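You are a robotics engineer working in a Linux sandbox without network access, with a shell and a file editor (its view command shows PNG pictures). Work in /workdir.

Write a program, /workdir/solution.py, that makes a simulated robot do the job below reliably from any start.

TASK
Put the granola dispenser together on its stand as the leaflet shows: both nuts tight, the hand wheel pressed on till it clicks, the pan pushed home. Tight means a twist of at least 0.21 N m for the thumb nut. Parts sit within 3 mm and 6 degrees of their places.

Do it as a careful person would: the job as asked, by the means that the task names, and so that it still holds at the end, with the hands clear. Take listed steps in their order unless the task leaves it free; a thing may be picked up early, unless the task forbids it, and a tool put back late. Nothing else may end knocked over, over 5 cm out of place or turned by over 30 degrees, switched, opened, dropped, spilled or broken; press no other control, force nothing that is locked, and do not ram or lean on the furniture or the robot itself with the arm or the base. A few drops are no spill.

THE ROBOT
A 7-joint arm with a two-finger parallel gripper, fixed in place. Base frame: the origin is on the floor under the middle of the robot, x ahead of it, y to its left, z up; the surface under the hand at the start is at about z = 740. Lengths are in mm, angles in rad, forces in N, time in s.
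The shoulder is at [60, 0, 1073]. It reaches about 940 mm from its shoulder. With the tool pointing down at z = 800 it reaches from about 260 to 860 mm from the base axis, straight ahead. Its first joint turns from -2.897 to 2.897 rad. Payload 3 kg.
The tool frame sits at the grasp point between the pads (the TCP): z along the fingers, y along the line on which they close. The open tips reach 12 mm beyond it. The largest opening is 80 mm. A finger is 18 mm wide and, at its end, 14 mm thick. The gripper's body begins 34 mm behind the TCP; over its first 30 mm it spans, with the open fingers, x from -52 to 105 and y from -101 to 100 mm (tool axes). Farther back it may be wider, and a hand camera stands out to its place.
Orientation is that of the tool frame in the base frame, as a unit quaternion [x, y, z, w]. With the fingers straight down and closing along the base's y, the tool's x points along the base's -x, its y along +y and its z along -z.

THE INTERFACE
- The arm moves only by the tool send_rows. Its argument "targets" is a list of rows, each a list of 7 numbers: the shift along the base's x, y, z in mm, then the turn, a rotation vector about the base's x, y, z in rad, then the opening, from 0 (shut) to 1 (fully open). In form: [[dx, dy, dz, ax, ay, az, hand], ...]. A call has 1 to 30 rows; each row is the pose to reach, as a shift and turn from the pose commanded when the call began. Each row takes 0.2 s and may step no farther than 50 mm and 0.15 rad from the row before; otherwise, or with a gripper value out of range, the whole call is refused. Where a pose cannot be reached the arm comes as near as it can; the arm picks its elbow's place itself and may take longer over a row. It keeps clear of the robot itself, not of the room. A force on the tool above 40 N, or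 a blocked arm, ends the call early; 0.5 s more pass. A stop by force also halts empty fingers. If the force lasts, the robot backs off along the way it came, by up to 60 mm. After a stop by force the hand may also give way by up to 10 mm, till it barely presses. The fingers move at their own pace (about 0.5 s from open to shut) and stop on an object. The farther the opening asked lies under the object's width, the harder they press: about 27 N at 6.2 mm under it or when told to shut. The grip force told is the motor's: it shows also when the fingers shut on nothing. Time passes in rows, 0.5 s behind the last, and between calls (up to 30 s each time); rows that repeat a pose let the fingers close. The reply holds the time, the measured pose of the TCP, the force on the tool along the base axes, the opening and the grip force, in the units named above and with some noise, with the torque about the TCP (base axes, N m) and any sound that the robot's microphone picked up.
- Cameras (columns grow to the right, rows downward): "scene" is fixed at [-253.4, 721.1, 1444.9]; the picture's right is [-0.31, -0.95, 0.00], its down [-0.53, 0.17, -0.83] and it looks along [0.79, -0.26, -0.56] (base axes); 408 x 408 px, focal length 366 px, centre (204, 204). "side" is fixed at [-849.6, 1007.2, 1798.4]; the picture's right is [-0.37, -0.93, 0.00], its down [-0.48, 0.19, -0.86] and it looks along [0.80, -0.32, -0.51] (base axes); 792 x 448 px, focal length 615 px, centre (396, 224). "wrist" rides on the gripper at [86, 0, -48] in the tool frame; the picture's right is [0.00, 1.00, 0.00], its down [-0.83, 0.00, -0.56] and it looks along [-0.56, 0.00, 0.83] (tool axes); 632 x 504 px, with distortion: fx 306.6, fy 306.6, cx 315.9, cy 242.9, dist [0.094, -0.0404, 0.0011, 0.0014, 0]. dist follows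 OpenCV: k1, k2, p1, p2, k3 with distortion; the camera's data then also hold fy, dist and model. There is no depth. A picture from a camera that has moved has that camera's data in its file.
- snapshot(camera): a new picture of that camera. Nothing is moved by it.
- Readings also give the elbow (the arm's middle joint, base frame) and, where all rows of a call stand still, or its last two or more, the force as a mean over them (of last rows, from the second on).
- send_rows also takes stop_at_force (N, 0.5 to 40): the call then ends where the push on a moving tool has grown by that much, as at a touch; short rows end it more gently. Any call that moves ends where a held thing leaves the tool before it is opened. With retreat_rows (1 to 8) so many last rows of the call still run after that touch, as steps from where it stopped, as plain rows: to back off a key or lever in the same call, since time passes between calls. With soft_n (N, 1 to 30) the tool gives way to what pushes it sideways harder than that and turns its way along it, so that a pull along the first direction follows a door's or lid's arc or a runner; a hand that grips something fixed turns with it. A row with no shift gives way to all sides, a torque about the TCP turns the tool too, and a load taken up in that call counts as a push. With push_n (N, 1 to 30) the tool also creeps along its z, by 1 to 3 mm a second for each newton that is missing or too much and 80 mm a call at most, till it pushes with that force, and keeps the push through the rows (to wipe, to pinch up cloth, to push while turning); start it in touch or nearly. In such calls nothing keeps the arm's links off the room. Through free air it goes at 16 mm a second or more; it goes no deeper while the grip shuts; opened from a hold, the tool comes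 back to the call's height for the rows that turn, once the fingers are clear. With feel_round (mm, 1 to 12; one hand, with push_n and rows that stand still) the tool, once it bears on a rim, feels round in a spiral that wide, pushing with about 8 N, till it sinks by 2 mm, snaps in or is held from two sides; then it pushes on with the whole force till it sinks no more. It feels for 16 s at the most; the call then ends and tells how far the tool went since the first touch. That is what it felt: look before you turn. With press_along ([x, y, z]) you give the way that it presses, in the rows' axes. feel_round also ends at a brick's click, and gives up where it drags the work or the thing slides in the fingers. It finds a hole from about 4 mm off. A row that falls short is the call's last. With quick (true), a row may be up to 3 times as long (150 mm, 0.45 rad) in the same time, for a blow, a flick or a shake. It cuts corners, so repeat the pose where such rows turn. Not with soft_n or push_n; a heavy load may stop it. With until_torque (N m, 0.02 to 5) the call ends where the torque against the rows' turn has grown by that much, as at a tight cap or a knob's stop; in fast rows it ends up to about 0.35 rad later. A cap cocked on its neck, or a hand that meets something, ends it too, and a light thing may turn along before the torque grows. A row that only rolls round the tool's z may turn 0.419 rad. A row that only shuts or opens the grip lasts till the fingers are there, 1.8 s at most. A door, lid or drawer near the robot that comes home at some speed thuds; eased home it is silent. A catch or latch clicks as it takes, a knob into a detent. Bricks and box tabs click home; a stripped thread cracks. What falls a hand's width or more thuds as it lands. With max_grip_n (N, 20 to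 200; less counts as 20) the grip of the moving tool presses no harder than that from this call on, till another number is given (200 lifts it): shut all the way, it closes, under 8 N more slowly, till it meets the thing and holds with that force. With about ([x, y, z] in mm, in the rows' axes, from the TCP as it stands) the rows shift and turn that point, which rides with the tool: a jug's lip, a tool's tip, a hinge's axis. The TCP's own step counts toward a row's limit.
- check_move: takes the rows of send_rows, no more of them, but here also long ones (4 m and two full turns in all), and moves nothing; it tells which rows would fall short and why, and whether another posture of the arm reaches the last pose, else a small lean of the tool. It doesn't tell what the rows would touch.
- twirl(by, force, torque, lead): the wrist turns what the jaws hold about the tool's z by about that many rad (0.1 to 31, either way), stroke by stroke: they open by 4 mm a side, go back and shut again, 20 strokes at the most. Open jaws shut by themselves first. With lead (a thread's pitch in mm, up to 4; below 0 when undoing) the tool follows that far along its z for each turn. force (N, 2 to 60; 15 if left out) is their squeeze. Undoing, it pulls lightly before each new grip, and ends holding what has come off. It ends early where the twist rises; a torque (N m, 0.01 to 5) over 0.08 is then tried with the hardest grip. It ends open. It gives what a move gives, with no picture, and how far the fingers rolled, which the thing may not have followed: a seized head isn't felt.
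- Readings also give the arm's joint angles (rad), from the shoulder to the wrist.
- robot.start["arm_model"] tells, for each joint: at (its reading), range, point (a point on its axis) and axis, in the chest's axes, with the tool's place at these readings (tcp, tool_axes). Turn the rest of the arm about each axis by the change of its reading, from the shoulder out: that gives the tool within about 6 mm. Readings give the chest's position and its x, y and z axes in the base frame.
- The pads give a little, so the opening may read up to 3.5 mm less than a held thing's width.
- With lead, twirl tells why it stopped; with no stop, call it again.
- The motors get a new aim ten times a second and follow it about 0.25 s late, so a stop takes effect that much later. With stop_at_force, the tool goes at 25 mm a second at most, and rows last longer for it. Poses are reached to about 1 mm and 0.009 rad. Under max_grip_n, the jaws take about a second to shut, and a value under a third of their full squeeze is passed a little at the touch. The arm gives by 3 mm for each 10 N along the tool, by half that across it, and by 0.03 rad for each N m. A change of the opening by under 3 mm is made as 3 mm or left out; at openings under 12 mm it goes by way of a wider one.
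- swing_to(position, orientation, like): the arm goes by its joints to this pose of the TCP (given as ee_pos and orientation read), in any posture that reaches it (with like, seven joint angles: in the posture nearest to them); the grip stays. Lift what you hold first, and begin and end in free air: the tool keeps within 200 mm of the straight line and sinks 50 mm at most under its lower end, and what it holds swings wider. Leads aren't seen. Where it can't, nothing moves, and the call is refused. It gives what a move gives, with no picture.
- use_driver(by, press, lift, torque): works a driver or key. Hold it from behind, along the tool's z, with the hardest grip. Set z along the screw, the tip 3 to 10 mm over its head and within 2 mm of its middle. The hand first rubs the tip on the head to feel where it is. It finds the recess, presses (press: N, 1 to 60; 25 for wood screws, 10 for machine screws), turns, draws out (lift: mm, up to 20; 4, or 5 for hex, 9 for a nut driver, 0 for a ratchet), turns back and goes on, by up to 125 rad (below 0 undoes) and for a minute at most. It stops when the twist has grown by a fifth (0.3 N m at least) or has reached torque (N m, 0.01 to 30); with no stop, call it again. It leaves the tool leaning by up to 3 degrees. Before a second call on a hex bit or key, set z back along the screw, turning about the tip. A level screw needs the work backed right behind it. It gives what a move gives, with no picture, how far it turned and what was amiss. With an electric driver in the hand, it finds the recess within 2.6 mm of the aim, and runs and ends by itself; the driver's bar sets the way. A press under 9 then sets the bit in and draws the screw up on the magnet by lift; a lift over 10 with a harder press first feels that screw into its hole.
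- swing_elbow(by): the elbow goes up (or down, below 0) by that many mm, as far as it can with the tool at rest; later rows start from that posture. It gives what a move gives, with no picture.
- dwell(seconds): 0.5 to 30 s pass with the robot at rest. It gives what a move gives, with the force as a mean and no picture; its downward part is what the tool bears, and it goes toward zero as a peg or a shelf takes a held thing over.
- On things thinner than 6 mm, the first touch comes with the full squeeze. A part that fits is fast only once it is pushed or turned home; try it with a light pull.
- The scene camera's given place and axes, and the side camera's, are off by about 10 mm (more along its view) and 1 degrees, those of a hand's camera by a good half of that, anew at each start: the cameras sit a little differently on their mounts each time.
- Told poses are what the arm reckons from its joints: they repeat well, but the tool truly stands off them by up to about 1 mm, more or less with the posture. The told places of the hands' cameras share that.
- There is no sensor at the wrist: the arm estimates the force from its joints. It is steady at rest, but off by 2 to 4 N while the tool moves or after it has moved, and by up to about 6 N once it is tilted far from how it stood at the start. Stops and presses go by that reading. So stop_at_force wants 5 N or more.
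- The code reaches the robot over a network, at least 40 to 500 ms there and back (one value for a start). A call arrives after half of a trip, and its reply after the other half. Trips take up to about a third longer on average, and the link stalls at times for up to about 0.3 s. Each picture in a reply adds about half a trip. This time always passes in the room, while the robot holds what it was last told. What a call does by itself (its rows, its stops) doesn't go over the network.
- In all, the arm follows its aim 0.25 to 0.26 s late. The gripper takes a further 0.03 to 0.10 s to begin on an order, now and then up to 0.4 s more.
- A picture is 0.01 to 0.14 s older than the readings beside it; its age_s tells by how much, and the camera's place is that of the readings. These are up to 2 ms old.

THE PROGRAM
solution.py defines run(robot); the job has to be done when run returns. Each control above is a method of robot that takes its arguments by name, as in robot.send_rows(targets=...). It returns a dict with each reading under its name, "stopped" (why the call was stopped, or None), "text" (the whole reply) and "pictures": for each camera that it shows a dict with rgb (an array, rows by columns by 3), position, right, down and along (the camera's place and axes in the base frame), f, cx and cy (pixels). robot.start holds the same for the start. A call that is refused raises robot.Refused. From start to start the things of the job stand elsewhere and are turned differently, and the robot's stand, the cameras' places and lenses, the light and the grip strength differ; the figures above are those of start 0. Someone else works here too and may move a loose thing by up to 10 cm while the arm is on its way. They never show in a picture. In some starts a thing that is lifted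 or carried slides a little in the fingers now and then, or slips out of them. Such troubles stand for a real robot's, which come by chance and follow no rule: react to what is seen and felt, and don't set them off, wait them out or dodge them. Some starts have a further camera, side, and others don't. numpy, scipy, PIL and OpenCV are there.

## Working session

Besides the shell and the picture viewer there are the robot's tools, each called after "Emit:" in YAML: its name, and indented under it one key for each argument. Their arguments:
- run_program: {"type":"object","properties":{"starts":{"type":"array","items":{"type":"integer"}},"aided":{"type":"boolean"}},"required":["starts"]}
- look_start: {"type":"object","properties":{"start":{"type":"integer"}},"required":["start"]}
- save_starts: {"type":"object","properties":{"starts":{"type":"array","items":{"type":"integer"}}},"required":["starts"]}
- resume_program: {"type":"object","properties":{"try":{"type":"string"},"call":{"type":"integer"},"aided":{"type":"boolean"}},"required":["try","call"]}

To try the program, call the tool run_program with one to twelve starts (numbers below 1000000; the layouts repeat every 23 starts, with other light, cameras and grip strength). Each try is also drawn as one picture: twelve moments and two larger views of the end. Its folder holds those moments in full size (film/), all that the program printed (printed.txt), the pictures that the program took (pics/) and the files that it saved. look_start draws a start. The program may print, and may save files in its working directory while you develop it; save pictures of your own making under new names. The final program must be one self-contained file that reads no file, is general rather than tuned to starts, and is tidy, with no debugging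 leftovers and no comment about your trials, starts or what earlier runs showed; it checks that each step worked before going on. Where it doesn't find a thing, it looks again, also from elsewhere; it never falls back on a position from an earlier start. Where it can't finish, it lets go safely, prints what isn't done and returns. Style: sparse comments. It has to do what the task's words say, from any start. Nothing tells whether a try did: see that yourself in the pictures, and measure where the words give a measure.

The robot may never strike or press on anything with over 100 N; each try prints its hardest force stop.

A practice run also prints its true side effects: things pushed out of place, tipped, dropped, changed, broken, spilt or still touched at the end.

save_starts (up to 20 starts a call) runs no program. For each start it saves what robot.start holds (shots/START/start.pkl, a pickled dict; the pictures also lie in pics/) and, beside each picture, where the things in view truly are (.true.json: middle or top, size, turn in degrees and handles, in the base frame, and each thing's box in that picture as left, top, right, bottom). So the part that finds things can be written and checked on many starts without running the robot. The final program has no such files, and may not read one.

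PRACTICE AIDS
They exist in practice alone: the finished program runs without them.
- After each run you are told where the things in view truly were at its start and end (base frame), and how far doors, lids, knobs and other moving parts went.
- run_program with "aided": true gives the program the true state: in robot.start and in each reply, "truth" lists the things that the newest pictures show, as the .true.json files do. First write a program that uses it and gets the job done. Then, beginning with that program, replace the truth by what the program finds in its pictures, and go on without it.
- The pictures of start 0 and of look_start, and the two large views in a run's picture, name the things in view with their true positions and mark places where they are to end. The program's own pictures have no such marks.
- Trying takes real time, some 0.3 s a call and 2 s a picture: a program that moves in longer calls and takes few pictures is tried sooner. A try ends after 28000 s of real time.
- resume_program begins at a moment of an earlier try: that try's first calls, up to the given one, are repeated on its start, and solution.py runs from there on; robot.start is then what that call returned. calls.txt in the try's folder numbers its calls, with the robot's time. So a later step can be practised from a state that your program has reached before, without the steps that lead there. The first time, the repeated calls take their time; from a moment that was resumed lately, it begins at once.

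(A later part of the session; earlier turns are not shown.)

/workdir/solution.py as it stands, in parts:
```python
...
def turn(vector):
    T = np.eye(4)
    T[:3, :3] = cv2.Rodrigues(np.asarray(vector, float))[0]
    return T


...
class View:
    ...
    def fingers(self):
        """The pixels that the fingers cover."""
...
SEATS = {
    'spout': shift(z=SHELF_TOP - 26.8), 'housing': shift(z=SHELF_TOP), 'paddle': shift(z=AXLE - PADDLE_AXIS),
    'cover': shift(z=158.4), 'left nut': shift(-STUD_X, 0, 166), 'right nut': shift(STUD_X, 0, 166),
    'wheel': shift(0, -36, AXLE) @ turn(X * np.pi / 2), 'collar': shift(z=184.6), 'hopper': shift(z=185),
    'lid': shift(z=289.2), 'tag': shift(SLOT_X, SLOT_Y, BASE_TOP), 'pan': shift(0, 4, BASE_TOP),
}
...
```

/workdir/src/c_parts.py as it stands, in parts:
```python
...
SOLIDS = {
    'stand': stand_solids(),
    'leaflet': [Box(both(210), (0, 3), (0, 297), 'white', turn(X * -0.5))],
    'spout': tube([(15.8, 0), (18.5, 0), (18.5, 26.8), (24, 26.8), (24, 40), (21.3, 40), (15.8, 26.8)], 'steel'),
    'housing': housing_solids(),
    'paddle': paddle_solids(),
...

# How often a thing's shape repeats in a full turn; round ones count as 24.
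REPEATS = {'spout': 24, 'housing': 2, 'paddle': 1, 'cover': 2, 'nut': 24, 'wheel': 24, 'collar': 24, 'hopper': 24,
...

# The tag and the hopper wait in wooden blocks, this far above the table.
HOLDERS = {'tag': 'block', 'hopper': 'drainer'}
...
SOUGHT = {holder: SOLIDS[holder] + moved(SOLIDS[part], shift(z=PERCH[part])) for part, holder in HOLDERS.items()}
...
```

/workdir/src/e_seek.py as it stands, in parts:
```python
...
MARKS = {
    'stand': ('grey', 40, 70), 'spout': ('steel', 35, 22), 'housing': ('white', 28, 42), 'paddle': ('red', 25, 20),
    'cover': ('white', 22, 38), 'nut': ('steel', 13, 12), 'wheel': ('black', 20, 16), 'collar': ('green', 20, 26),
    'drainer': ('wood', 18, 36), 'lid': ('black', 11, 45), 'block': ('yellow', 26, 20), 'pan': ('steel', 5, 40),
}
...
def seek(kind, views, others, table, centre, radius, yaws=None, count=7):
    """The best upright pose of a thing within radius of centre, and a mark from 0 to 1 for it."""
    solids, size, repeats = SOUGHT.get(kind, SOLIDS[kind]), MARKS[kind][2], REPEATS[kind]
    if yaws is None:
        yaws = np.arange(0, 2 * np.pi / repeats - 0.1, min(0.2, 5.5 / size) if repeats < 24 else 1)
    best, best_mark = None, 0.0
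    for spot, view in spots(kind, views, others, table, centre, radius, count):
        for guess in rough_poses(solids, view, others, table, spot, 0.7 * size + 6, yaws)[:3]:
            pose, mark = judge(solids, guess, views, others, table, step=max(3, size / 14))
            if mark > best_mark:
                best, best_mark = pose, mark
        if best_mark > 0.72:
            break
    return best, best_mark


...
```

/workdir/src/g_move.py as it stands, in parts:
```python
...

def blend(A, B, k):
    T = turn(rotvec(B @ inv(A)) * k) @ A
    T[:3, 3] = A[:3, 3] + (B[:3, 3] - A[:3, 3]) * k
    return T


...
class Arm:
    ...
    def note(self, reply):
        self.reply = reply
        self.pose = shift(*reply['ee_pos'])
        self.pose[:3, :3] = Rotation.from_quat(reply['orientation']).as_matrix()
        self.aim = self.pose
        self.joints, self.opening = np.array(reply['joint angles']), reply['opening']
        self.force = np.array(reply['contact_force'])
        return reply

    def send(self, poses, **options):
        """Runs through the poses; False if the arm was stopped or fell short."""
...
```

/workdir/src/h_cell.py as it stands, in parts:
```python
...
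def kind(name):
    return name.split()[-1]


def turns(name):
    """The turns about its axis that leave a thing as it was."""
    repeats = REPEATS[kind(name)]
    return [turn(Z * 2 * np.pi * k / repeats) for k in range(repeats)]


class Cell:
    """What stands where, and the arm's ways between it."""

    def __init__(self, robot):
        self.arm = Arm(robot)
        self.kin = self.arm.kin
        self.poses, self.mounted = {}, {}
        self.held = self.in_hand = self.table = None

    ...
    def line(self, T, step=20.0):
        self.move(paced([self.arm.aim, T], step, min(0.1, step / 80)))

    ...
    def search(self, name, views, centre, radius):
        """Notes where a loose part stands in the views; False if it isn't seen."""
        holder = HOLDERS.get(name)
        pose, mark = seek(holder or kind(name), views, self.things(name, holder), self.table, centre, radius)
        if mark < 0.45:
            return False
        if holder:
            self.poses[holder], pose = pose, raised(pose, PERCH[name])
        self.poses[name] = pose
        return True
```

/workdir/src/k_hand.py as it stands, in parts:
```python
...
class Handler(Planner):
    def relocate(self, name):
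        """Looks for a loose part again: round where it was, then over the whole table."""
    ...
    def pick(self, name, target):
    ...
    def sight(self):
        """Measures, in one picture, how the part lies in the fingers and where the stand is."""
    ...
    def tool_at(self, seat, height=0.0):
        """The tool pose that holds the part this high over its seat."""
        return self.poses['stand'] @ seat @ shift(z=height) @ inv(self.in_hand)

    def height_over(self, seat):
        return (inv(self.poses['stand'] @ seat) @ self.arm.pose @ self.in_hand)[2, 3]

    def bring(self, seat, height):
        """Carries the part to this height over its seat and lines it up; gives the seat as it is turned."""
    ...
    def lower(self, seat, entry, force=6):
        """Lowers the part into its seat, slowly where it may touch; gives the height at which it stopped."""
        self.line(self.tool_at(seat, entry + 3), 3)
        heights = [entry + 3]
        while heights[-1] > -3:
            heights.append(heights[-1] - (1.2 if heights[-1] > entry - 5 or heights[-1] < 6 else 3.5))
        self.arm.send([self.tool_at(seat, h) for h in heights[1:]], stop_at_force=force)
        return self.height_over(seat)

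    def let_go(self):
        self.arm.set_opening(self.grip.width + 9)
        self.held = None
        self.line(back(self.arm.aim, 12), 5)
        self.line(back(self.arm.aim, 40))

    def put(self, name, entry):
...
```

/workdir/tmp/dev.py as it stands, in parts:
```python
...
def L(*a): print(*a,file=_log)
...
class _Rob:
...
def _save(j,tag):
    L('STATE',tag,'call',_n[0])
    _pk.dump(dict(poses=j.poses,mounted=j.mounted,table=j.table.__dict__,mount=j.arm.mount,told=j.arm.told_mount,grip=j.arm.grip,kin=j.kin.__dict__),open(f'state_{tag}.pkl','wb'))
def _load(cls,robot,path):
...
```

View /workdir/tmp/a.png

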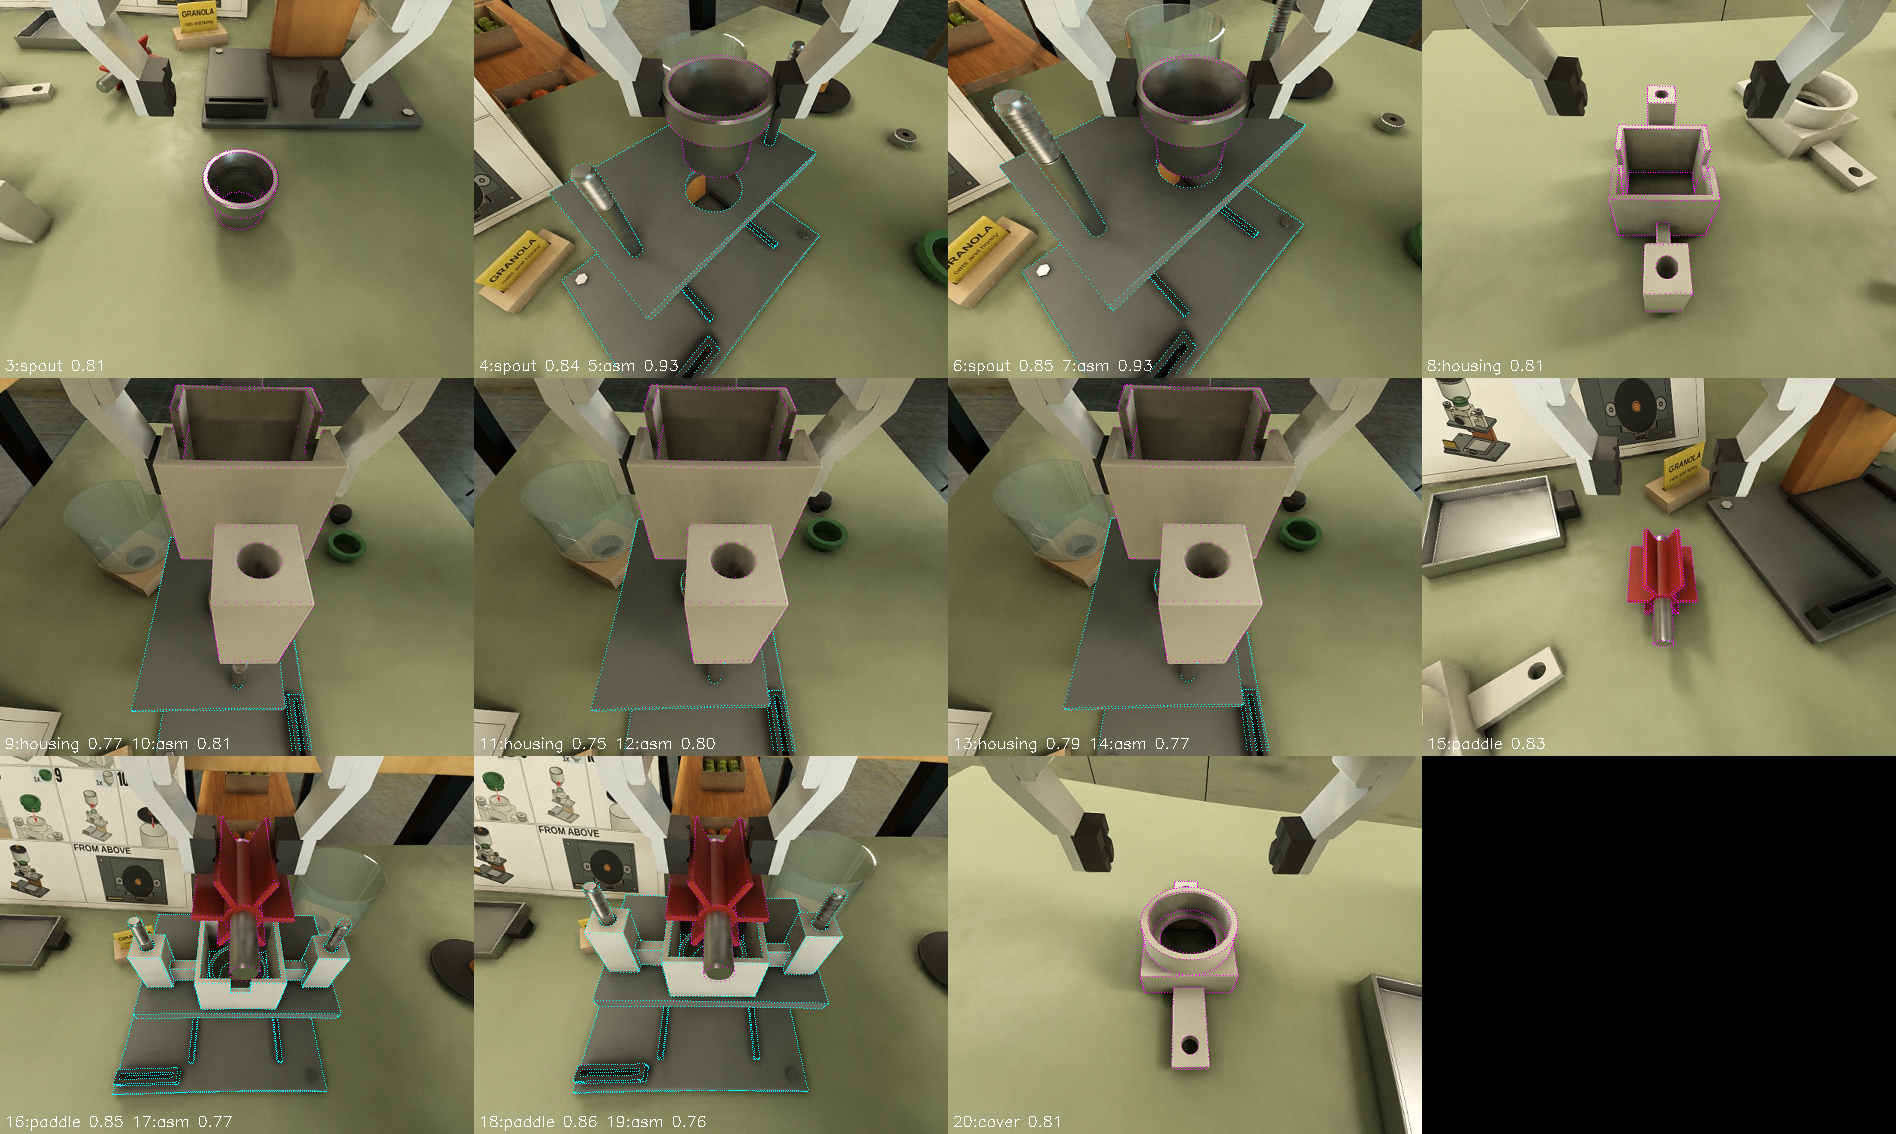

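```bash
cd /workdir && python - <<'E'
s=open('src/g_move.py').read()
s=s.replace('''def blend(''','''class Slipped(Failed):
    """The held part has left the fingers."""


def blend(''')
s=s.replace('''        self.force = np.array(reply['contact_force'])
''','''        self.force = np.array(reply['contact_force'])
        if 'left the tool' in (reply.get('stopped') or ''):
            raise Slipped('it slipped out of the fingers')
''')
open('src/g_move.py','w').write(s)
s=open('src/k_hand.py').read()
a=s.index("        self.line(self.tool_at(seat, entry + 3), 3)");b=s.index("    def let_go")
s=s[:a]+'''        self.line(self.tool_at(seat, entry + 3), 3)
        before, height = np.inf, entry + 3
        while height > 0.8 and before - height > 1:
            heights = [height]
            while heights[-1] > -3:
                heights.append(heights[-1] - (1.2 if heights[-1] > entry - 5 or heights[-1] < 6 else 2.5))
            self.arm.send([self.tool_at(seat, h) for h in heights[1:]], stop_at_force=force)
            before, height = height, self.height_over(seat)
        return height

'''+s[b:]
open('src/k_hand.py','w').write(s)
s=open('src/c_parts.py').read()
a=s.index("# How often");b=s.index("# The tag and")
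s=s[:a]+'''ROUND = ('spout', 'nut', 'wheel', 'collar', 'hopper', 'lid')
REPEATS = {'housing': 2, 'cover': 2, 'block': 2, 'drainer': 4}

'''+s[b:]
open('src/c_parts.py','w').write(s)
s=open('src/e_seek.py').read()
s=s.replace("solids, size, repeats = SOUGHT.get(kind, SOLIDS[kind]), MARKS[kind][2], REPEATS[kind]","solids, size = SOUGHT.get(kind, SOLIDS[kind]), MARKS[kind][2]")
s=s.replace("np.arange(0, 2 * np.pi / repeats - 0.1, min(0.2, 5.5 / size) if repeats < 24 else 1)","[0] if kind in ROUND else np.arange(0, 2 * np.pi / REPEATS.get(kind, 1), min(0.2, 5.5 / size))")
open('src/e_seek.py','w').write(s)
s=open('src/h_cell.py').read()
a=s.index('    """The turns about');b=s.index("class Cell")
s=s[:a]+'''    """The turns about its axis that leave a part as it was."""
    return [turn(Z * a) for a in np.arange(24 if kind(name) in ROUND else 1) * np.pi / 12]


'''+s[b:]
s=s.replace('''        if holder:
            self.poses[holder], pose''','''        if REPEATS.get(holder or name) == 2 and pose[:3, 1] @ self.poses['stand'][:3, 1] < 0:
            pose = pose @ turn(Z * np.pi)
        if holder:
            self.poses[holder], pose''')
open('src/h_cell.py','w').write(s)
E
cat > tmp/run1.py <<'E'

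def run(robot):
    j=_load(Handler,_Rob(robot),'/workdir/runs/009_start1/state_paddle.pkl')
    for n in ('cover','block','tag'): j.poses[n]=j.poses[n]@turn(Z*np.pi)
    try:
        for k in range(3):
            try: j.put('cover',24.6);break
            except Slipped:
                j.poses['cover']=j.arm.pose@j.in_hand;j.held=None;j.relocate('cover')
        _save(j,'cover')
        n='left nut'
        j.pick(n,j.poses['stand']@SEATS[n])
        seat=j.bring(SEATS[n],25)
        j.lower(seat,17)
        j.sight()
        L(j.arm.reply['text'])
        r=j.arm.note(j.arm.robot.twirl(by=6.3,force=15,torque=0.3,lead=1.25));L(r['text'])
        j.sight()
    except Exception: L(_tb.format_exc());print('failed')
E
cat src/[a-z]_*.py tmp/dev.py tmp/run1.py > solution.py; sed -n 72,77p runs/009_start1/calls.txt | cut -c1-150
```

```text
72 163.4 s send_rows
73 164.8 s send_rows
74 166.5 s send_rows
75 168.4 s send_rows
76 173.5 s send_rows
77 173.7 s snapshot
```

Emit:
resume_program:
  try: "009_start1"
  call: 74

```text
start 1: the program ran to its end; ended at 347 s after 65 calls; force stops 0; side effects: none; picture: runs/010_start1/film.png
truly, at the start (base frame, mm): steel spout middle [459.0, 342.0, 760.0], turned -49.0 degrees; wheel housing middle [305.0, 485.0, 762.0], turned -54.0 degrees; housing cover middle [356.0, 621.0, 760.0], turned -30.0 degrees; paddle wheel middle [490.0, 542.0, 761.0], turned -65.0 degrees; sealing collar middle [625.0, 163.0, 751.0], turned -60.0 degrees; clear hopper middle [830.0, 411.0, 799.0], turned -75.0 degrees; hopper lid middle [923.0, 214.0, 756.0], turned -76.0 degrees; spill pan middle [507.0, 698.0, 748.0], turned 45.0 degrees; granola name tag middle [620.0, 575.0, 764.0], turned -26.0 degrees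; thumb nut middle [725.0, 45.0, 747.0], turned -54.0 degrees; thumb nut middle [808.0, 121.0, 747.0], turned -21.0 degrees; black hand wheel middle [671.0, 100.0, 753.0], turned -68.0 degrees
truly, at the end (base frame, mm): steel spout middle [640.0, 400.0, 847.0], turned -93.0 degrees; wheel housing middle [640.0, 399.0, 877.0], turned 135.0 degrees; housing cover middle [641.0, 400.0, 919.0], turned -45.0 degrees; paddle wheel middle [634.0, 392.0, 892.0], turned -45.0 degrees; sealing collar middle [625.0, 163.0, 751.0], turned -60.0 degrees; clear hopper middle [830.0, 411.0, 799.0], turned -75.0 degrees; hopper lid middle [923.0, 214.0, 756.0], turned -76.0 degrees; spill pan middle [507.0, 698.0, 748.0], turned 45.0 degrees; granola name tag middle [620.0, 575.0, 764.0], turned -26.0 degrees; thumb nut middle [725.0, 45.0, 747.0], turned -54.0 degrees; thumb nut middle [595.0, 445.0, 921.0], turned -50.0 degrees; black hand wheel middle [671.0, 100.0, 753.0], turned -68.0 degrees; card block middle [620.0, 575.0, 747.0], turned -26.0 degrees; draining block middle [830.0, 411.0, 751.0], turned -75.0 degrees; granola dispenser leaflet middle [647.0, 798.0, 873.0], turned -47.0 degrees
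```

```bash
cd /workdir; ls; ls runs; wc -l src/*.py tmp/dev.py tmp/run1.py; cut -c1-260 runs/010_start1/log.txt
```

```text
pics
runs
shots
solution.py
src
start0
tmp
002_start1
004_start1
005_start1
006_start6
007_start0
007_start10
007_start13
007_start16
007_start17
007_start2
007_start21
007_start22
007_start3
007_start5
007_start6
007_start7
008_start1
009_start1
010_start1
   68 src/a_head.py
  182 src/b_solid.py
   93 src/c_parts.py
   84 src/d_view.py
   56 src/e_fit.py
  168 src/e_seek.py
  138 src/f_arm.py
   85 src/g_move.py
  154 src/h_cell.py
   64 src/i_grips.py
   73 src/j_plan.py
  147 src/k_hand.py
   62 tmp/dev.py
   19 tmp/run1.py
 1393 total
  #1 dwell {'seconds': 0.5} t168 p[638.9, 399.0, 967.1] F[0.8, -0.2, -0.5] o34.7 g0.1 mean force: [0.8, -0.23, -0.46]
pick cover
grasp cover cover
  #2 send_3  t170 p[638.9, 399.0, 967.1] F[0.9, -0.3, -0.4] o73.8 g0.1 mean force: [0.79, -0.21, -0.47]
  #3 send_17  t174 p[355.5, 620.1, 827.2] F[0.8, -0.3, -0.4] o73.8 g0.0 
    fit0 cover q0.83 d -0.2 0.1 -0.4 / -0.0 -0.0 0.0
  #5 send_3  t176 p[355.6, 620.8, 822.3] F[0.1, -0.4, -0.8] o73.8 g0.1 
  #6 send_5 {'stop_at_force': 8} t177 p[355.5, 620.8, 797.8] F[-0.8, 0.5, -0.9] o73.8 g0.1 
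  #7 send_13 {'stop_at_force': 7} t181 p[355.4, 620.9, 767.1] F[0.4, 1.3, 0.2] o73.8 g0.0 
  #8 send_3  t182 p[355.3, 620.9, 767.3] F[0.3, 1.5, 0.5] o57.3 g40.1 mean force: [0.43, 1.42, 0.43]
grasp -> (True, 't0/a0 w58')
  #9 send_4  t184 p[355.4, 620.5, 781.1] F[-0.1, 0.0, -2.2] o57.3 g40.1 
  #10 send_6  t186 p[355.5, 620.5, 826.6] F[-0.7, 0.9, -0.6] o57.3 g40.0 
  #11 send_20  t188 p[356.7, 623.1, 951.7] F[0.7, 0.8, 0.7] o0.0 g29.8 heard: thud stopped in row 6: the held thing left the tool; the commanded pose is now the measured one
relocate cover
  #12 send_16  t192 p[321.8, 557.3, 1035.5] F[-1.3, 1.2, 0.0] o0.0 g29.3 
    seek cover 0.89 355.8 625.5 739.9 / -0.0 -0.0 149.7
pick cover
grasp cover cover
  #14 send_3  t195 p[321.8, 557.3, 1035.3] F[-1.1, 1.0, 0.0] o73.9 g0.0 mean force: [-1.21, 1.11, -0.01]
  #15 send_16  t199 p[355.7, 625.1, 827.4] F[-0.8, -0.3, 0.5] o73.9 g0.1 
    fit1 cover q0.78 d -0.1 0.0 -0.5 / -0.0 -0.0 -0.0
  #17 send_3  t201 p[355.6, 625.4, 822.6] F[-0.7, -1.4, 0.1] o73.9 g0.1 
  #18 send_6 {'stop_at_force': 8} t203 p[356.3, 626.2, 797.4] F[-0.4, 0.2, 0.3] o73.9 g0.1 
  #19 send_13 {'stop_at_force': 7} t206 p[355.2, 625.6, 767.3] F[0.3, 0.5, 0.0] o73.9 g0.0 
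  #20 send_3  t208 p[354.9, 625.6, 767.4] F[-1.1, 1.3, 0.3] o57.3 g40.1 mean force: [-0.57, 0.75, 0.44]
grasp -> (True, 't0/a0 w58')
  #21 send_4  t209 p[355.0, 625.1, 781.3] F[-0.1, 0.7, -1.2] o57.3 g39.8 
  #22 send_6  t211 p[355.5, 625.5, 826.4] F[0.0, -0.1, -1.9] o57.3 g40.0 
  #23 send_20  t214 p[504.2, 537.1, 983.3] F[-1.6, 1.2, -0.7] o0.0 g31.4 heard: thud stopped in row 13: the held thing left the tool; the commanded pose is now the measured one
relocate cover
  #24 send_15  t218 p[453.9, 482.2, 1035.2] F[-0.7, 0.8, -0.9] o0.0 g30.4 
    seek cover 0.90 466.5 564.4 739.9 / 0.0 -0.0 145.4
pick cover
grasp cover cover
  #26 send_3  t221 p[453.8, 482.2, 1035.2] F[-0.3, 1.2, -0.6] o73.8 g0.0 mean force: [-0.36, 1.33, -0.5]
  #27 send_15  t225 p[467.2, 564.1, 827.6] F[1.3, -0.6, -0.7] o73.8 g0.0 
  #28 swing  t227 p[466.4, 564.2, 828.1] F[-0.1, 0.3, -0.6] o73.8 g0.1 
    fit2 cover q0.83 d -0.2 -0.0 -0.5 / 0.0 -0.1 0.0
  #30 send_3  t228 p[466.6, 564.2, 821.9] F[0.0, 0.7, -1.1] o73.8 g0.1 
  #31 send_5 {'stop_at_force': 8} t230 p[466.6, 564.7, 797.8] F[0.0, 0.6, 0.0] o73.8 g0.1 
  #32 send_13 {'stop_at_force': 7} t234 p[466.6, 564.3, 766.6] F[0.3, 1.5, -0.5] o73.8 g0.0 
  #33 send_3  t236 p[466.5, 564.3, 766.7] F[-0.1, 1.2, -0.4] o57.3 g40.0 mean force: [-0.09, 1.22, -0.23]
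grasp -> (True, 't0/a0 w58')
  #34 send_4  t237 p[466.5, 564.6, 780.7] F[0.0, 0.0, -2.3] o57.3 g40.0 
  #35 send_6  t239 p[466.3, 564.4, 826.1] F[0.5, -1.2, -1.3] o57.3 g39.8 
  #36 send_16  t243 p[639.0, 398.4, 983.4] F[-1.3, 0.5, 0.5] o57.0 g38.7 
sight
    fit3 cover q0.82 d -0.4 -0.2 -1.6 / -0.3 0.4 -0.1
    fit4 asm q0.74 d 0.0 0.1 0.1 / 0.0 -0.0 0.0
sight -> in hand -0.4 -0.2 -1.6 / -0.3 0.4 -0.1 stand 639.6 399.5 739.9 / 0.2 0.1 -44.8
  #38 send_3  t245 p[639.7, 399.0, 960.7] F[0.0, -0.1, 0.1] o57.0 g39.3 
sight
    fit5 cover q0.80 d 0.0 0.0 -0.0 / 0.0 -0.0 -0.0
    fit6 asm q0.81 d -0.0 0.1 -0.1 / 0.0 0.0 0.0
sight -> in hand -0.3 -0.2 -1.6 / -0.3 0.4 -0.1 stand 639.7 399.6 739.8 / 0.2 0.1 -44.8
lower 24.6
  #40 send_2  t247 p[639.5, 399.0, 955.5] F[0.1, 0.5, -0.6] o57.0 g39.2 
  #41 send_20 {'stop_at_force': 6} t251 p[640.1, 399.1, 934.3] F[-0.4, -0.3, 1.1] o57.0 g38.7 stopped in row 15: the force on the tool changed by as much as was asked; the commanded pose now lies on the row's line, as far along as the tool got
  #42 send_7 {'stop_at_force': 6} t253 p[639.7, 399.0, 928.8] F[0.3, 0.0, -0.4] o57.0 g39.6 stopped in row 7: the force on the tool changed by as much as was asked; the commanded pose now lies on the row's line, as far along as the tool got
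  #43 send_4 {'stop_at_force': 6} t255 p[639.6, 398.8, 929.0] F[0.1, 0.5, -0.3] o57.0 g39.3 stopped in row 4: the force on the tool changed by as much as was asked; the commanded pose now lies on the row's line, as far along as the tool got
lower -> (np.float64(1.11144833170777), '-0.1 0.0 1.1 / 0.1 -0.0 -0.1')
  #44 send_3  t256 p[639.6, 398.7, 929.0] F[-0.4, 0.4, -0.5] o67.0 g0.0 mean force: [-0.33, 0.31, -0.32]
  #45 send_3  t258 p[639.6, 398.5, 941.1] F[0.7, 0.6, -1.3] o67.0 g0.2 
  #46 send_5  t259 p[638.9, 397.7, 981.0] F[-0.3, 1.1, 0.2] o67.0 g0.0 
STATE cover call 46
pick left nut
grasp left nut left nut
  #47 send_3  t261 p[638.9, 397.8, 980.9] F[-0.2, 0.9, 0.1] o43.0 g0.0 mean force: [-0.19, 0.99, 0.08]
  #48 send_15  t265 p[806.6, 120.5, 814.5] F[-0.9, -0.3, -1.1] o43.0 g0.0 
    fit7 nut q0.59 d -0.8 -0.7 0.1 / 0.0 -0.0 -0.0
  #50 send_3  t267 p[805.6, 120.5, 810.2] F[-0.3, 0.3, -0.1] o43.0 g0.0 
  #51 send_6 {'stop_at_force': 8} t269 p[806.2, 120.7, 785.1] F[0.2, 1.4, -0.1] o43.0 g0.1 
  #52 send_13 {'stop_at_force': 7} t272 p[806.2, 119.7, 754.7] F[-0.1, 0.2, 0.7] o43.0 g0.1 
  #53 send_3  t274 p[806.3, 119.7, 755.0] F[0.2, 0.0, 1.0] o26.9 g39.8 mean force: [0.09, 0.03, 0.9]
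grasp -> (True, 't0/a0 w27.2')
  #54 send_4  t275 p[806.3, 119.7, 769.1] F[0.2, -0.5, -1.6] o26.9 g40.0 
  #55 send_6  t277 p[806.2, 119.8, 813.8] F[-0.6, 0.1, -0.3] o26.9 g39.8 
  #56 send_28  t284 p[594.2, 443.6, 970.6] F[-1.3, 0.0, -1.1] o26.9 g39.8 
sight
    fit8 nut q0.72 d 1.5 -0.0 -0.4 / 0.1 0.6 0.0
    fit9 asm q0.77 d 0.2 -0.2 -0.1 / -0.0 -0.0 -0.1
sight -> in hand 1.5 -0.0 -0.4 / 0.1 0.6 0.0 stand 639.7 399.3 739.8 / 0.2 0.1 -45.0
  #58 send_4  t286 p[592.8, 444.3, 946.8] F[0.1, 0.3, -1.4] o27.0 g40.2 
sight
    fit10 nut q0.75 d 0.9 -0.1 -0.5 / -0.1 -0.3 0.0
    fit11 asm q0.78 d -0.1 -0.1 -0.1 / -0.0 0.0 -0.1
sight -> in hand 2.4 -0.1 -0.9 / 0.1 0.3 -0.0 stand 639.6 399.3 739.6 / 0.2 0.1 -45.0
lower 17
  #60 send_2  t288 p[592.3, 445.3, 941.6] F[-0.9, 0.6, -1.3] o27.0 g39.7 
  #61 send_16 {'stop_at_force': 6} t291 p[592.6, 445.3, 930.0] F[0.6, 0.6, -0.1] o27.0 g39.6 stopped in row 10: the force on the tool changed by as much as was asked; the commanded pose now lies on the row's line, as far along as the tool got
  #62 send_9 {'stop_at_force': 6} t292 p[592.6, 445.3, 929.9] F[4.3, 4.3, -0.9] o27.0 g40.7 stopped in row 2: the force on the tool changed by as much as was asked; the commanded pose now lies on the row's line, as far along as the tool got
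lower -> (np.float64(8.253126952249374), '0.6 0.9 8.3 / 0.0 -0.1 -0.0')
sight
    fit12 nut q0.80 d -0.8 0.0 0.2 / -0.2 0.6 -0.0
    fit13 asm q0.77 d -0.2 0.3 0.3 / 0.0 0.0 -0.0
sight -> in hand 1.6 -0.1 -0.6 / -0.1 0.9 0.0 stand 639.6 399.7 740.0 / 0.2 0.1 -45.0
time: 292.2
ee_pos: [592.6, 445.3, 929.9]
orientation: [0.131, 0.991, 0.001, 0.004]
contact_force: [4.3, 4.3, -0.9]
wrist_torque: [-0.04, -0.09, 0.15]
opening: 27.0
finger_force: 40.7
joint angles: [0.497, 0.6, 0.241, 1.597, -0.169, 0.958, 1.058]
elbow: [265.0, 134.1, 1288.9]
joints allow a turn about the tool's z of: [1.222, -5.061]
chest position: [0.1, 0.1, 1073.0]
chest axes: [[1.0, 0.0, -0.0001], [0.0, 1.0, -0.0001], [0.0001, 0.0001, 1.0]]
stopped in row 2: the force on the tool changed by as much as was asked; the commanded pose now lies on the row's line, as far along as the tool got
  #64 twirl {'by': 6.3, 'force': 15, 'torque': 0.3, 'lead': 1.25} t346 p[594.3, 445.0, 934.2] F[0.3, 0.9, -0.3] o79.5 g0.1 mean force: [0.29, 0.8, -0.38] fingers rolled: 6.301 strokes: 3
time: 346.1
ee_pos: [594.3, 445.0, 934.2]
orientation: [0.112, 0.994, -0.003, -0.001]
contact_force: [0.3, 0.9, -0.3]
mean force: [0.29, 0.8, -0.38]
wrist_torque: [-0.05, 0.03, 0.14]
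opening: 79.5
finger_force: 0.1
joint angles: [0.604, 0.593, 0.112, 1.576, -0.077, 0.981, 0.963]
elbow: [255.9, 146.0, 1289.0]
chest position: [-0.0, 0.0, 1073.0]
chest axes: [[1.0, 0.0, 0.0], [0.0, 1.0, 0.0], [0.0, 0.0, 1.0]]
fingers rolled: 6.301
strokes: 3
sight
    fit14 nut q0.41 d -5.3 0.1 2.1 / 0.0 -2.2 0.0
    fit15 asm q0.73 d -0.2 -0.0 0.6 / -0.1 -0.0 0.1
sight -> in hand -3.6 -0.0 1.5 / -0.1 -1.3 0.0 stand 639.4 399.8 740.6 / 0.2 0.1 -45.0
```

```bash
cd /workdir; cat src/a_head.py src/b_solid.py src/c_parts.py
```

```text
"""Assembles the granola dispenser in the order of its leaflet. Lengths are in mm."""
from copy import copy
from functools import cached_property
from itertools import product

import cv2
import numpy as np
from scipy import ndimage
from scipy.spatial import ConvexHull
from scipy.spatial.transform import Rotation

TABLE = 740.0
X, Y, Z = np.eye(3)


# ---------------------------------------------------------------- frames

def unit(v):
    v = np.asarray(v, float)
    return v / np.maximum(np.linalg.norm(v, axis=-1, keepdims=True), 1e-12)


def shift(x=0.0, y=0.0, z=0.0):
    T = np.eye(4)
    T[:3, 3] = x, y, z
    return T


def turn(vector):
    T = np.eye(4)
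    T[:3, :3] = cv2.Rodrigues(np.asarray(vector, float))[0]
    return T


def nudge(six):
    return shift(*six[:3]) @ turn(six[3:6])


def level(x, y, z, yaw):
    return shift(x, y, z) @ turn(Z * yaw)


def inv(T):
    I = np.eye(4)
    I[:3, :3] = T[:3, :3].T
    I[:3, 3] = -T[:3, :3].T @ T[:3, 3]
    return I


def apply(T, points):
    return np.asarray(points, float) @ T[:3, :3].T + T[:3, 3]


def rotvec(T):
    return Rotation.from_matrix(T[:3, :3]).as_rotvec()


def yaw_of(T):
    return np.arctan2(T[1, 0], T[0, 0])


def wrap(angle):
    return (angle + np.pi) % (2 * np.pi) - np.pi


def gap(A, B):
    """Distance and angle between two poses."""
    return np.linalg.norm(A[:3, 3] - B[:3, 3]), np.linalg.norm(rotvec(inv(A) @ B))


# ---------------------------------------------------------------- solids

def line_points(a, b, step):
    n = max(1, int(np.linalg.norm(b - a) / step + 0.37))
    points = a + (np.arange(n)[:, None] + 0.5) / n * (b - a)
    return points, np.tile(unit(b - a), (n, 1))


def circle_points(r, z, step):
    n = max(12, int(2 * np.pi * r / step))
    a = np.arange(n) * 2 * np.pi / n
    return np.c_[r * np.cos(a), r * np.sin(a), np.full(n, z)], np.c_[-np.sin(a), np.cos(a), np.zeros(n)]


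class Box:
    drawn = False

    def __init__(self, xs, ys, zs, colour, frame=np.eye(4)):
        self.lo, self.hi = np.sort(np.array([xs, ys, zs], float)).T
        self.colour, self.frame, self.lines = colour, frame, {}

    def edges(self, eye, step):
        if step not in self.lines:
            self.lines[step] = []
            for k in range(3):
                for u in (self.lo, self.hi):
                    for v in (self.lo, self.hi):
                        a = self.lo.copy()
                        a[k - 1], a[k - 2] = u[k - 1], v[k - 2]
                        b = a.copy()
                        b[k] = self.hi[k]
                        self.lines[step].append(line_points(a, b, step))
        return self.lines[step]

    def cast(self, eye, rays):
        rays = np.where(np.abs(rays) < 1e-9, 1e-9, rays)
        a, b = (self.lo - eye) / rays, (self.hi - eye) / rays
        near = np.minimum(a, b)
        t = near.max(1)
        t[(t > np.maximum(a, b).min(1)) | (t < 0)] = np.inf
        return t, np.eye(3)[near.argmax(1)]

    def distance(self, points):
        out = np.maximum(self.lo - points, points - self.hi)
        return np.linalg.norm(np.maximum(out, 0), axis=1) + np.minimum(out.max(1), 0)


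class Lathe:
    """A profile of (radius, z) turned about z."""
    drawn = False

    def __init__(self, profile, colour, frame=np.eye(4)):
        self.profile, self.colour, self.frame = np.array(profile, float), colour, frame
        self.lo = np.array([-1, -1, 0]) * self.profile[:, 0].max() + Z * self.profile[:, 1].min()
        self.hi = np.array([1, 1, 0]) * self.profile[:, 0].max() + Z * self.profile[:, 1].max()

    def segments(self):
        return zip(self.profile[:-1], self.profile[1:])

    def edges(self, eye, step):
        found = [circle_points(r, z, step) for r, z in self.profile if r > 0]
        for (r0, z0), (r1, z1) in self.segments():
            if abs(z1 - z0) > 2:
                c = (r0 + (r1 - r0) / (z1 - z0) * (eye[2] - z0)) / max(np.hypot(*eye[:2]), 1e-6)
                for side in (-1, 1) if abs(c) < 1 else ():
                    a = np.arctan2(eye[1], eye[0]) + side * np.arccos(c)
                    out = np.array([np.cos(a), np.sin(a), 0])
                    found.append(line_points(out * r0 + Z * z0, out * r1 + Z * z1, step))
        return found

    def cast(self, eye, rays):
        best, normal = np.full(len(rays), np.inf), np.zeros((len(rays), 3))
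        with np.errstate(all='ignore'):
            for (r0, z0), (r1, z1) in self.segments():
                if abs(z1 - z0) < 0.1:
                    roots = [(z0 - eye[2]) / rays[:, 2]]
                else:
                    slope = (r1 - r0) / (z1 - z0)
                    r = r0 + slope * (eye[2] - z0)
                    a = rays[:, 0] ** 2 + rays[:, 1] ** 2 - (slope * rays[:, 2]) ** 2
                    b = rays[:, :2] @ eye[:2] - r * slope * rays[:, 2]
                    root = np.sqrt(b * b - a * (eye[:2] @ eye[:2] - r * r))
                    roots = [(-b - root) / a, (-b + root) / a]
                for t in roots:
                    p = eye + t[:, None] * rays
                    r = np.hypot(p[:, 0], p[:, 1])
                    if len(roots) == 1:
                        hit = (r - r0) * (r - r1) <= 0
                    else:
                        hit = (p[:, 2] - z0) * (p[:, 2] - z1) <= 0
                    hit &= (t > 0) & (t < best)
                    best[hit] = t[hit]
                    normal[hit] = unit(np.c_[p[hit, :2] / r[hit, None] * (z1 - z0), np.full(hit.sum(), r0 - r1)])
        return best, normal

    def distance(self, points):
        p = np.c_[np.hypot(points[:, 0], points[:, 1]), points[:, 2]]
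        best, inside = np.full(len(p), np.inf), np.zeros(len(p), bool)
        for a, b in self.segments():
            t = np.clip((p - a) @ (b - a) / ((b - a) @ (b - a)), 0, 1)
            best = np.minimum(best, np.linalg.norm(p - a - t[:, None] * (b - a), axis=1))
            if a[1] != b[1]:
                r = a[0] + (p[:, 1] - a[1]) * (b[0] - a[0]) / (b[1] - a[1])
                inside ^= ((a[1] > p[:, 1]) != (b[1] > p[:, 1])) & (p[:, 0] < r)
        return np.where(inside, -best, best)


class Hole:
    """The rim of a bore: an edge that hides nothing."""
    drawn = True

    def __init__(self, x, y, z, r):
        self.r, self.frame = r, shift(x, y, z)

    def edges(self, eye, step):
        return [circle_points(self.r, 0, step)]


def rod(r, z0, z1, colour, frame=np.eye(4)):
    return Lathe([(0, z0), (r, z0), (r, z1), (0, z1)], colour, frame)


def walls(xs, ys, zs, thick, colour):
    return [Box((xs[0], xs[0] + thick), ys, zs, colour), Box((xs[1] - thick, xs[1]), ys, zs, colour),
            Box(xs, (ys[0], ys[0] + thick), zs, colour), Box(xs, (ys[1] - thick, ys[1]), zs, colour)]


def moved(solids, T):
    copies = [copy(solid) for solid in solids]
    for solid in copies:
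        solid.frame = T @ solid.frame
    return copies


def cast(things, eye, rays):
    """Depth, normal and colour where the rays first meet one of the (solids, pose) pairs."""
    depth, normal = np.full(len(rays), np.inf), np.zeros((len(rays), 3))
    colour = np.full(len(rays), 'table', dtype='U8')
    for solids, T in things:
        for solid in solids:
            if solid.drawn:
                continue
            F = T @ solid.frame
            to_middle = apply(F, (solid.lo + solid.hi) / 2) - eye
            near = np.flatnonzero(to_middle @ to_middle - (rays @ to_middle) ** 2
                                  < np.sum((solid.hi - solid.lo) ** 2) / 4 + 1)
            if len(near):
                t, n = solid.cast(apply(inv(F), eye), rays[near] @ F[:3, :3])
                hit = t < depth[near]
                depth[near[hit]], normal[near[hit]], colour[near[hit]] = t[hit], n[hit] @ F[:3, :3].T, solid.colour
    return depth, normal, colour


def edge_points(solids, eye, step):
    points, tangents, drawn = [], [], []
    for solid in solids:
        for p, t in solid.edges(apply(inv(solid.frame), eye), step):
            points.append(apply(solid.frame, p))
            tangents.append(t @ solid.frame[:3, :3].T)
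            drawn.append(np.full(len(p), solid.drawn))
    return np.vstack(points), np.vstack(tangents), np.concatenate(drawn)


def visible_edges(solids, eye, step, others=()):
    """Points and tangents of the edges seen from the eye; all in the frame of the solids."""
    points, tangents, drawn = edge_points(solids, eye, step)
    own, n = [(solids, np.eye(4))], len(points)
    reach = np.linalg.norm(points - eye, axis=1)
    across = unit(np.cross(tangents, points - eye))
    rays = unit(np.vstack([points, points + 0.3 * across, points - 0.3 * across]) - eye)
    depth, normal, _ = cast(own, eye, rays)
    depth, normal = np.minimum(depth, 1e5).reshape(3, n), normal.reshape(3, n, 3)
    sharp = (np.abs(depth[1] - depth[2]) > 3) | (np.abs(np.sum(normal[1] * normal[2], 1)) < 0.85)
    keep = (depth[0] > reach - 1) & (depth[1:].min(0) > reach - 7) & (sharp | drawn)
    keep &= np.abs(np.sum(tangents * rays[:n], 1)) < 0.97
    keep = np.flatnonzero(keep)
    for side in (-1.5, 1.5) if others else ():
        hidden = cast(others, eye, unit(points[keep] + side * across[keep] - eye))[0] < reach[keep] - 2
        keep = keep[~hidden]
    return points[keep], tangents[keep]


# ---------------------------------------------------------------- the parts
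# Each frame lies under the part's middle; the stand's x points to its right, its y to its back.

BASE_TOP, SHELF_TOP, STUD_X, STUD_TOP = 7.5, 114.4, 64.0, 183.0
SLOT_X, SLOT_Y, SLOT_TOP, COLUMN_Y = -89.0, -62.0, 23.5, 54.0
PADDLE_AXIS, SHAFT_END = 21.0, 52.0


def both(a):
    return -a, a


def stand_solids():
    solids = [Box((-123.6, 94.3), (-75.3, 77.3), (0, BASE_TOP), 'grey'),
              Box(both(79.9), (-32.5, 71.7), (104.7, SHELF_TOP), 'grey'), Hole(0, 0, SHELF_TOP, 19.8),
              Box(both(44.6), (COLUMN_Y, 71.5), (BASE_TOP, 104.7), 'orange')]
    solids += walls((SLOT_X - 29.7, SLOT_X + 29.7), (SLOT_Y - 6.3, SLOT_Y + 6.3), (BASE_TOP, SLOT_TOP), 3.85, 'black')
    for k in (-1, 1):
        solids += [rod(3.9, SHELF_TOP, STUD_TOP, 'steel', shift(k * STUD_X)),
                   Box((k * 46, k * 50.8), (-49.1, COLUMN_Y), (BASE_TOP, 13.9), 'black')]
    return solids


def housing_solids():
    solids = []
    for k in (-1, 1):
        wall = (k * 25.6, k * 29)
        solids += [Box((k * 26.1, k * 29.4), both(29), (0, 44), 'white'), Box(both(29.4), wall, (0, 30.2), 'white'),
                   Box((6.8, 29.4), wall, (0, 44), 'white'), Box((-6.8, -29.4), wall, (0, 44), 'white'),
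                   Box((k * 53.8, k * 74.4), both(10.3), (0, 44), 'white'), Hole(k * STUD_X, 0, 44, 4.8),
                   Box((k * 29.4, k * 53.8), both(4), (0, 19), 'white')]
    return solids


def cover_solids():
    solids = [Box(both(29.3), both(29), (0, 23.1), 'white'), Hole(0, 0, 23.1, 18.7),
              Lathe([(28.8, 23.1), (28.8, 40), (24.4, 40), (24.4, 23.1), (28.8, 23.1)], 'white')]
    for k in (-1, 1):
        solids += [Box((k * 29.3, k * 74.8), both(9.9), (0, 7.6), 'white'), Hole(k * STUD_X, 0, 7.6, 4.8)]
    return solids


def paddle_solids():
    axis = shift(z=PADDLE_AXIS) @ turn(X * np.pi / 2)
    return [rod(6, -31, SHAFT_END, 'steel', axis), rod(8.7, -23.7, 23.7, 'red', axis)] + [
        Box(both(23.2), both(1.3), both(23.7), 'red', axis @ turn(Z * k * np.pi / 3)) for k in range(3)]


def tube(profile, colour):
    return [Lathe(profile + profile[:1], colour)]


SOLIDS = {
    'stand': stand_solids(),
    'leaflet': [Box(both(210), (0, 3), (0, 297), 'white', turn(X * -0.5))],
    'spout': tube([(15.8, 0), (18.5, 0), (18.5, 26.8), (24, 26.8), (24, 40), (21.3, 40), (15.8, 26.8)], 'steel'),
    'housing': housing_solids(),
    'paddle': paddle_solids(),
    'cover': cover_solids(),
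    'nut': tube([(4.3, 0), (13.6, 0), (13.6, 15), (4.3, 15)], 'steel'),
    'wheel': [Lathe([(0, 0), (10.9, 0), (10.9, 9.5), (18.3, 9.5), (18.3, 21), (16.4, 23.5), (0, 25.5)], 'black')],
    'collar': tube([(21, 0), (22.5, 0), (22.5, 13.8), (28, 13.8), (28, 23), (21, 23)], 'green'),
    'hopper': [Lathe([(19.4, 0), (19.4, 21.3), (52, 47.8), (52, 111.8), (51.9, 111.8), (51.9, 47.9),
                      (19.3, 21.4), (19.3, 0), (19.4, 0)], 'clear'), Hole(0, 0, 111.8, 52)],
    'drainer': [Box(both(42), both(42), (0, 22.2), 'wood')],
    'lid': [Lathe([(0, 0), (46.3, 0), (46.3, 7.6), (54, 7.6), (54, 10.8), (10.9, 15.4), (0, 15.4)], 'black'),
            rod(10.9, 15.4, 32, 'orange')],
    'tag': [Box(both(25), both(1.8), (0, 40), 'yellow')],
    'block': [Box(both(35), both(18), (0, 13.2), 'wood')],
    'pan': walls(both(45), both(50), (0, 13), 2.5, 'steel') + [
        Box(both(45), both(50), (0, 2), 'steel'), Box(both(13), (-69.6, -50), (2.2, 14.5), 'black')],
}

ROUND = ('spout', 'nut', 'wheel', 'collar', 'hopper', 'lid')
REPEATS = {'housing': 2, 'cover': 2, 'block': 2, 'drainer': 4}

# The tag and the hopper wait in wooden blocks, this far above the table.
HOLDERS = {'tag': 'block', 'hopper': 'drainer'}
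PERCH = {'tag': 4.0, 'hopper': 3.0}
SOUGHT = {holder: SOLIDS[holder] + moved(SOLIDS[part], shift(z=PERCH[part])) for part, holder in HOLDERS.items()}


def finger_solids(opening):
    """The fingers in the tool's frame, a little oversize."""
    solids = []
    for k in (-1, 1):
        at = shift(y=k * opening / 2)
        solids += [Box(both(9.5), (0, k * 15), (-6, 12), 'hand', at),
                   Box(both(11), (k * 4, k * 16), (-44, 0), 'hand', at @ shift(z=-3) @ turn(X * k * 0.36)),
                   Box(both(11), (0, k * 27), (-45, -28), 'hand', at)]
    return solids
```

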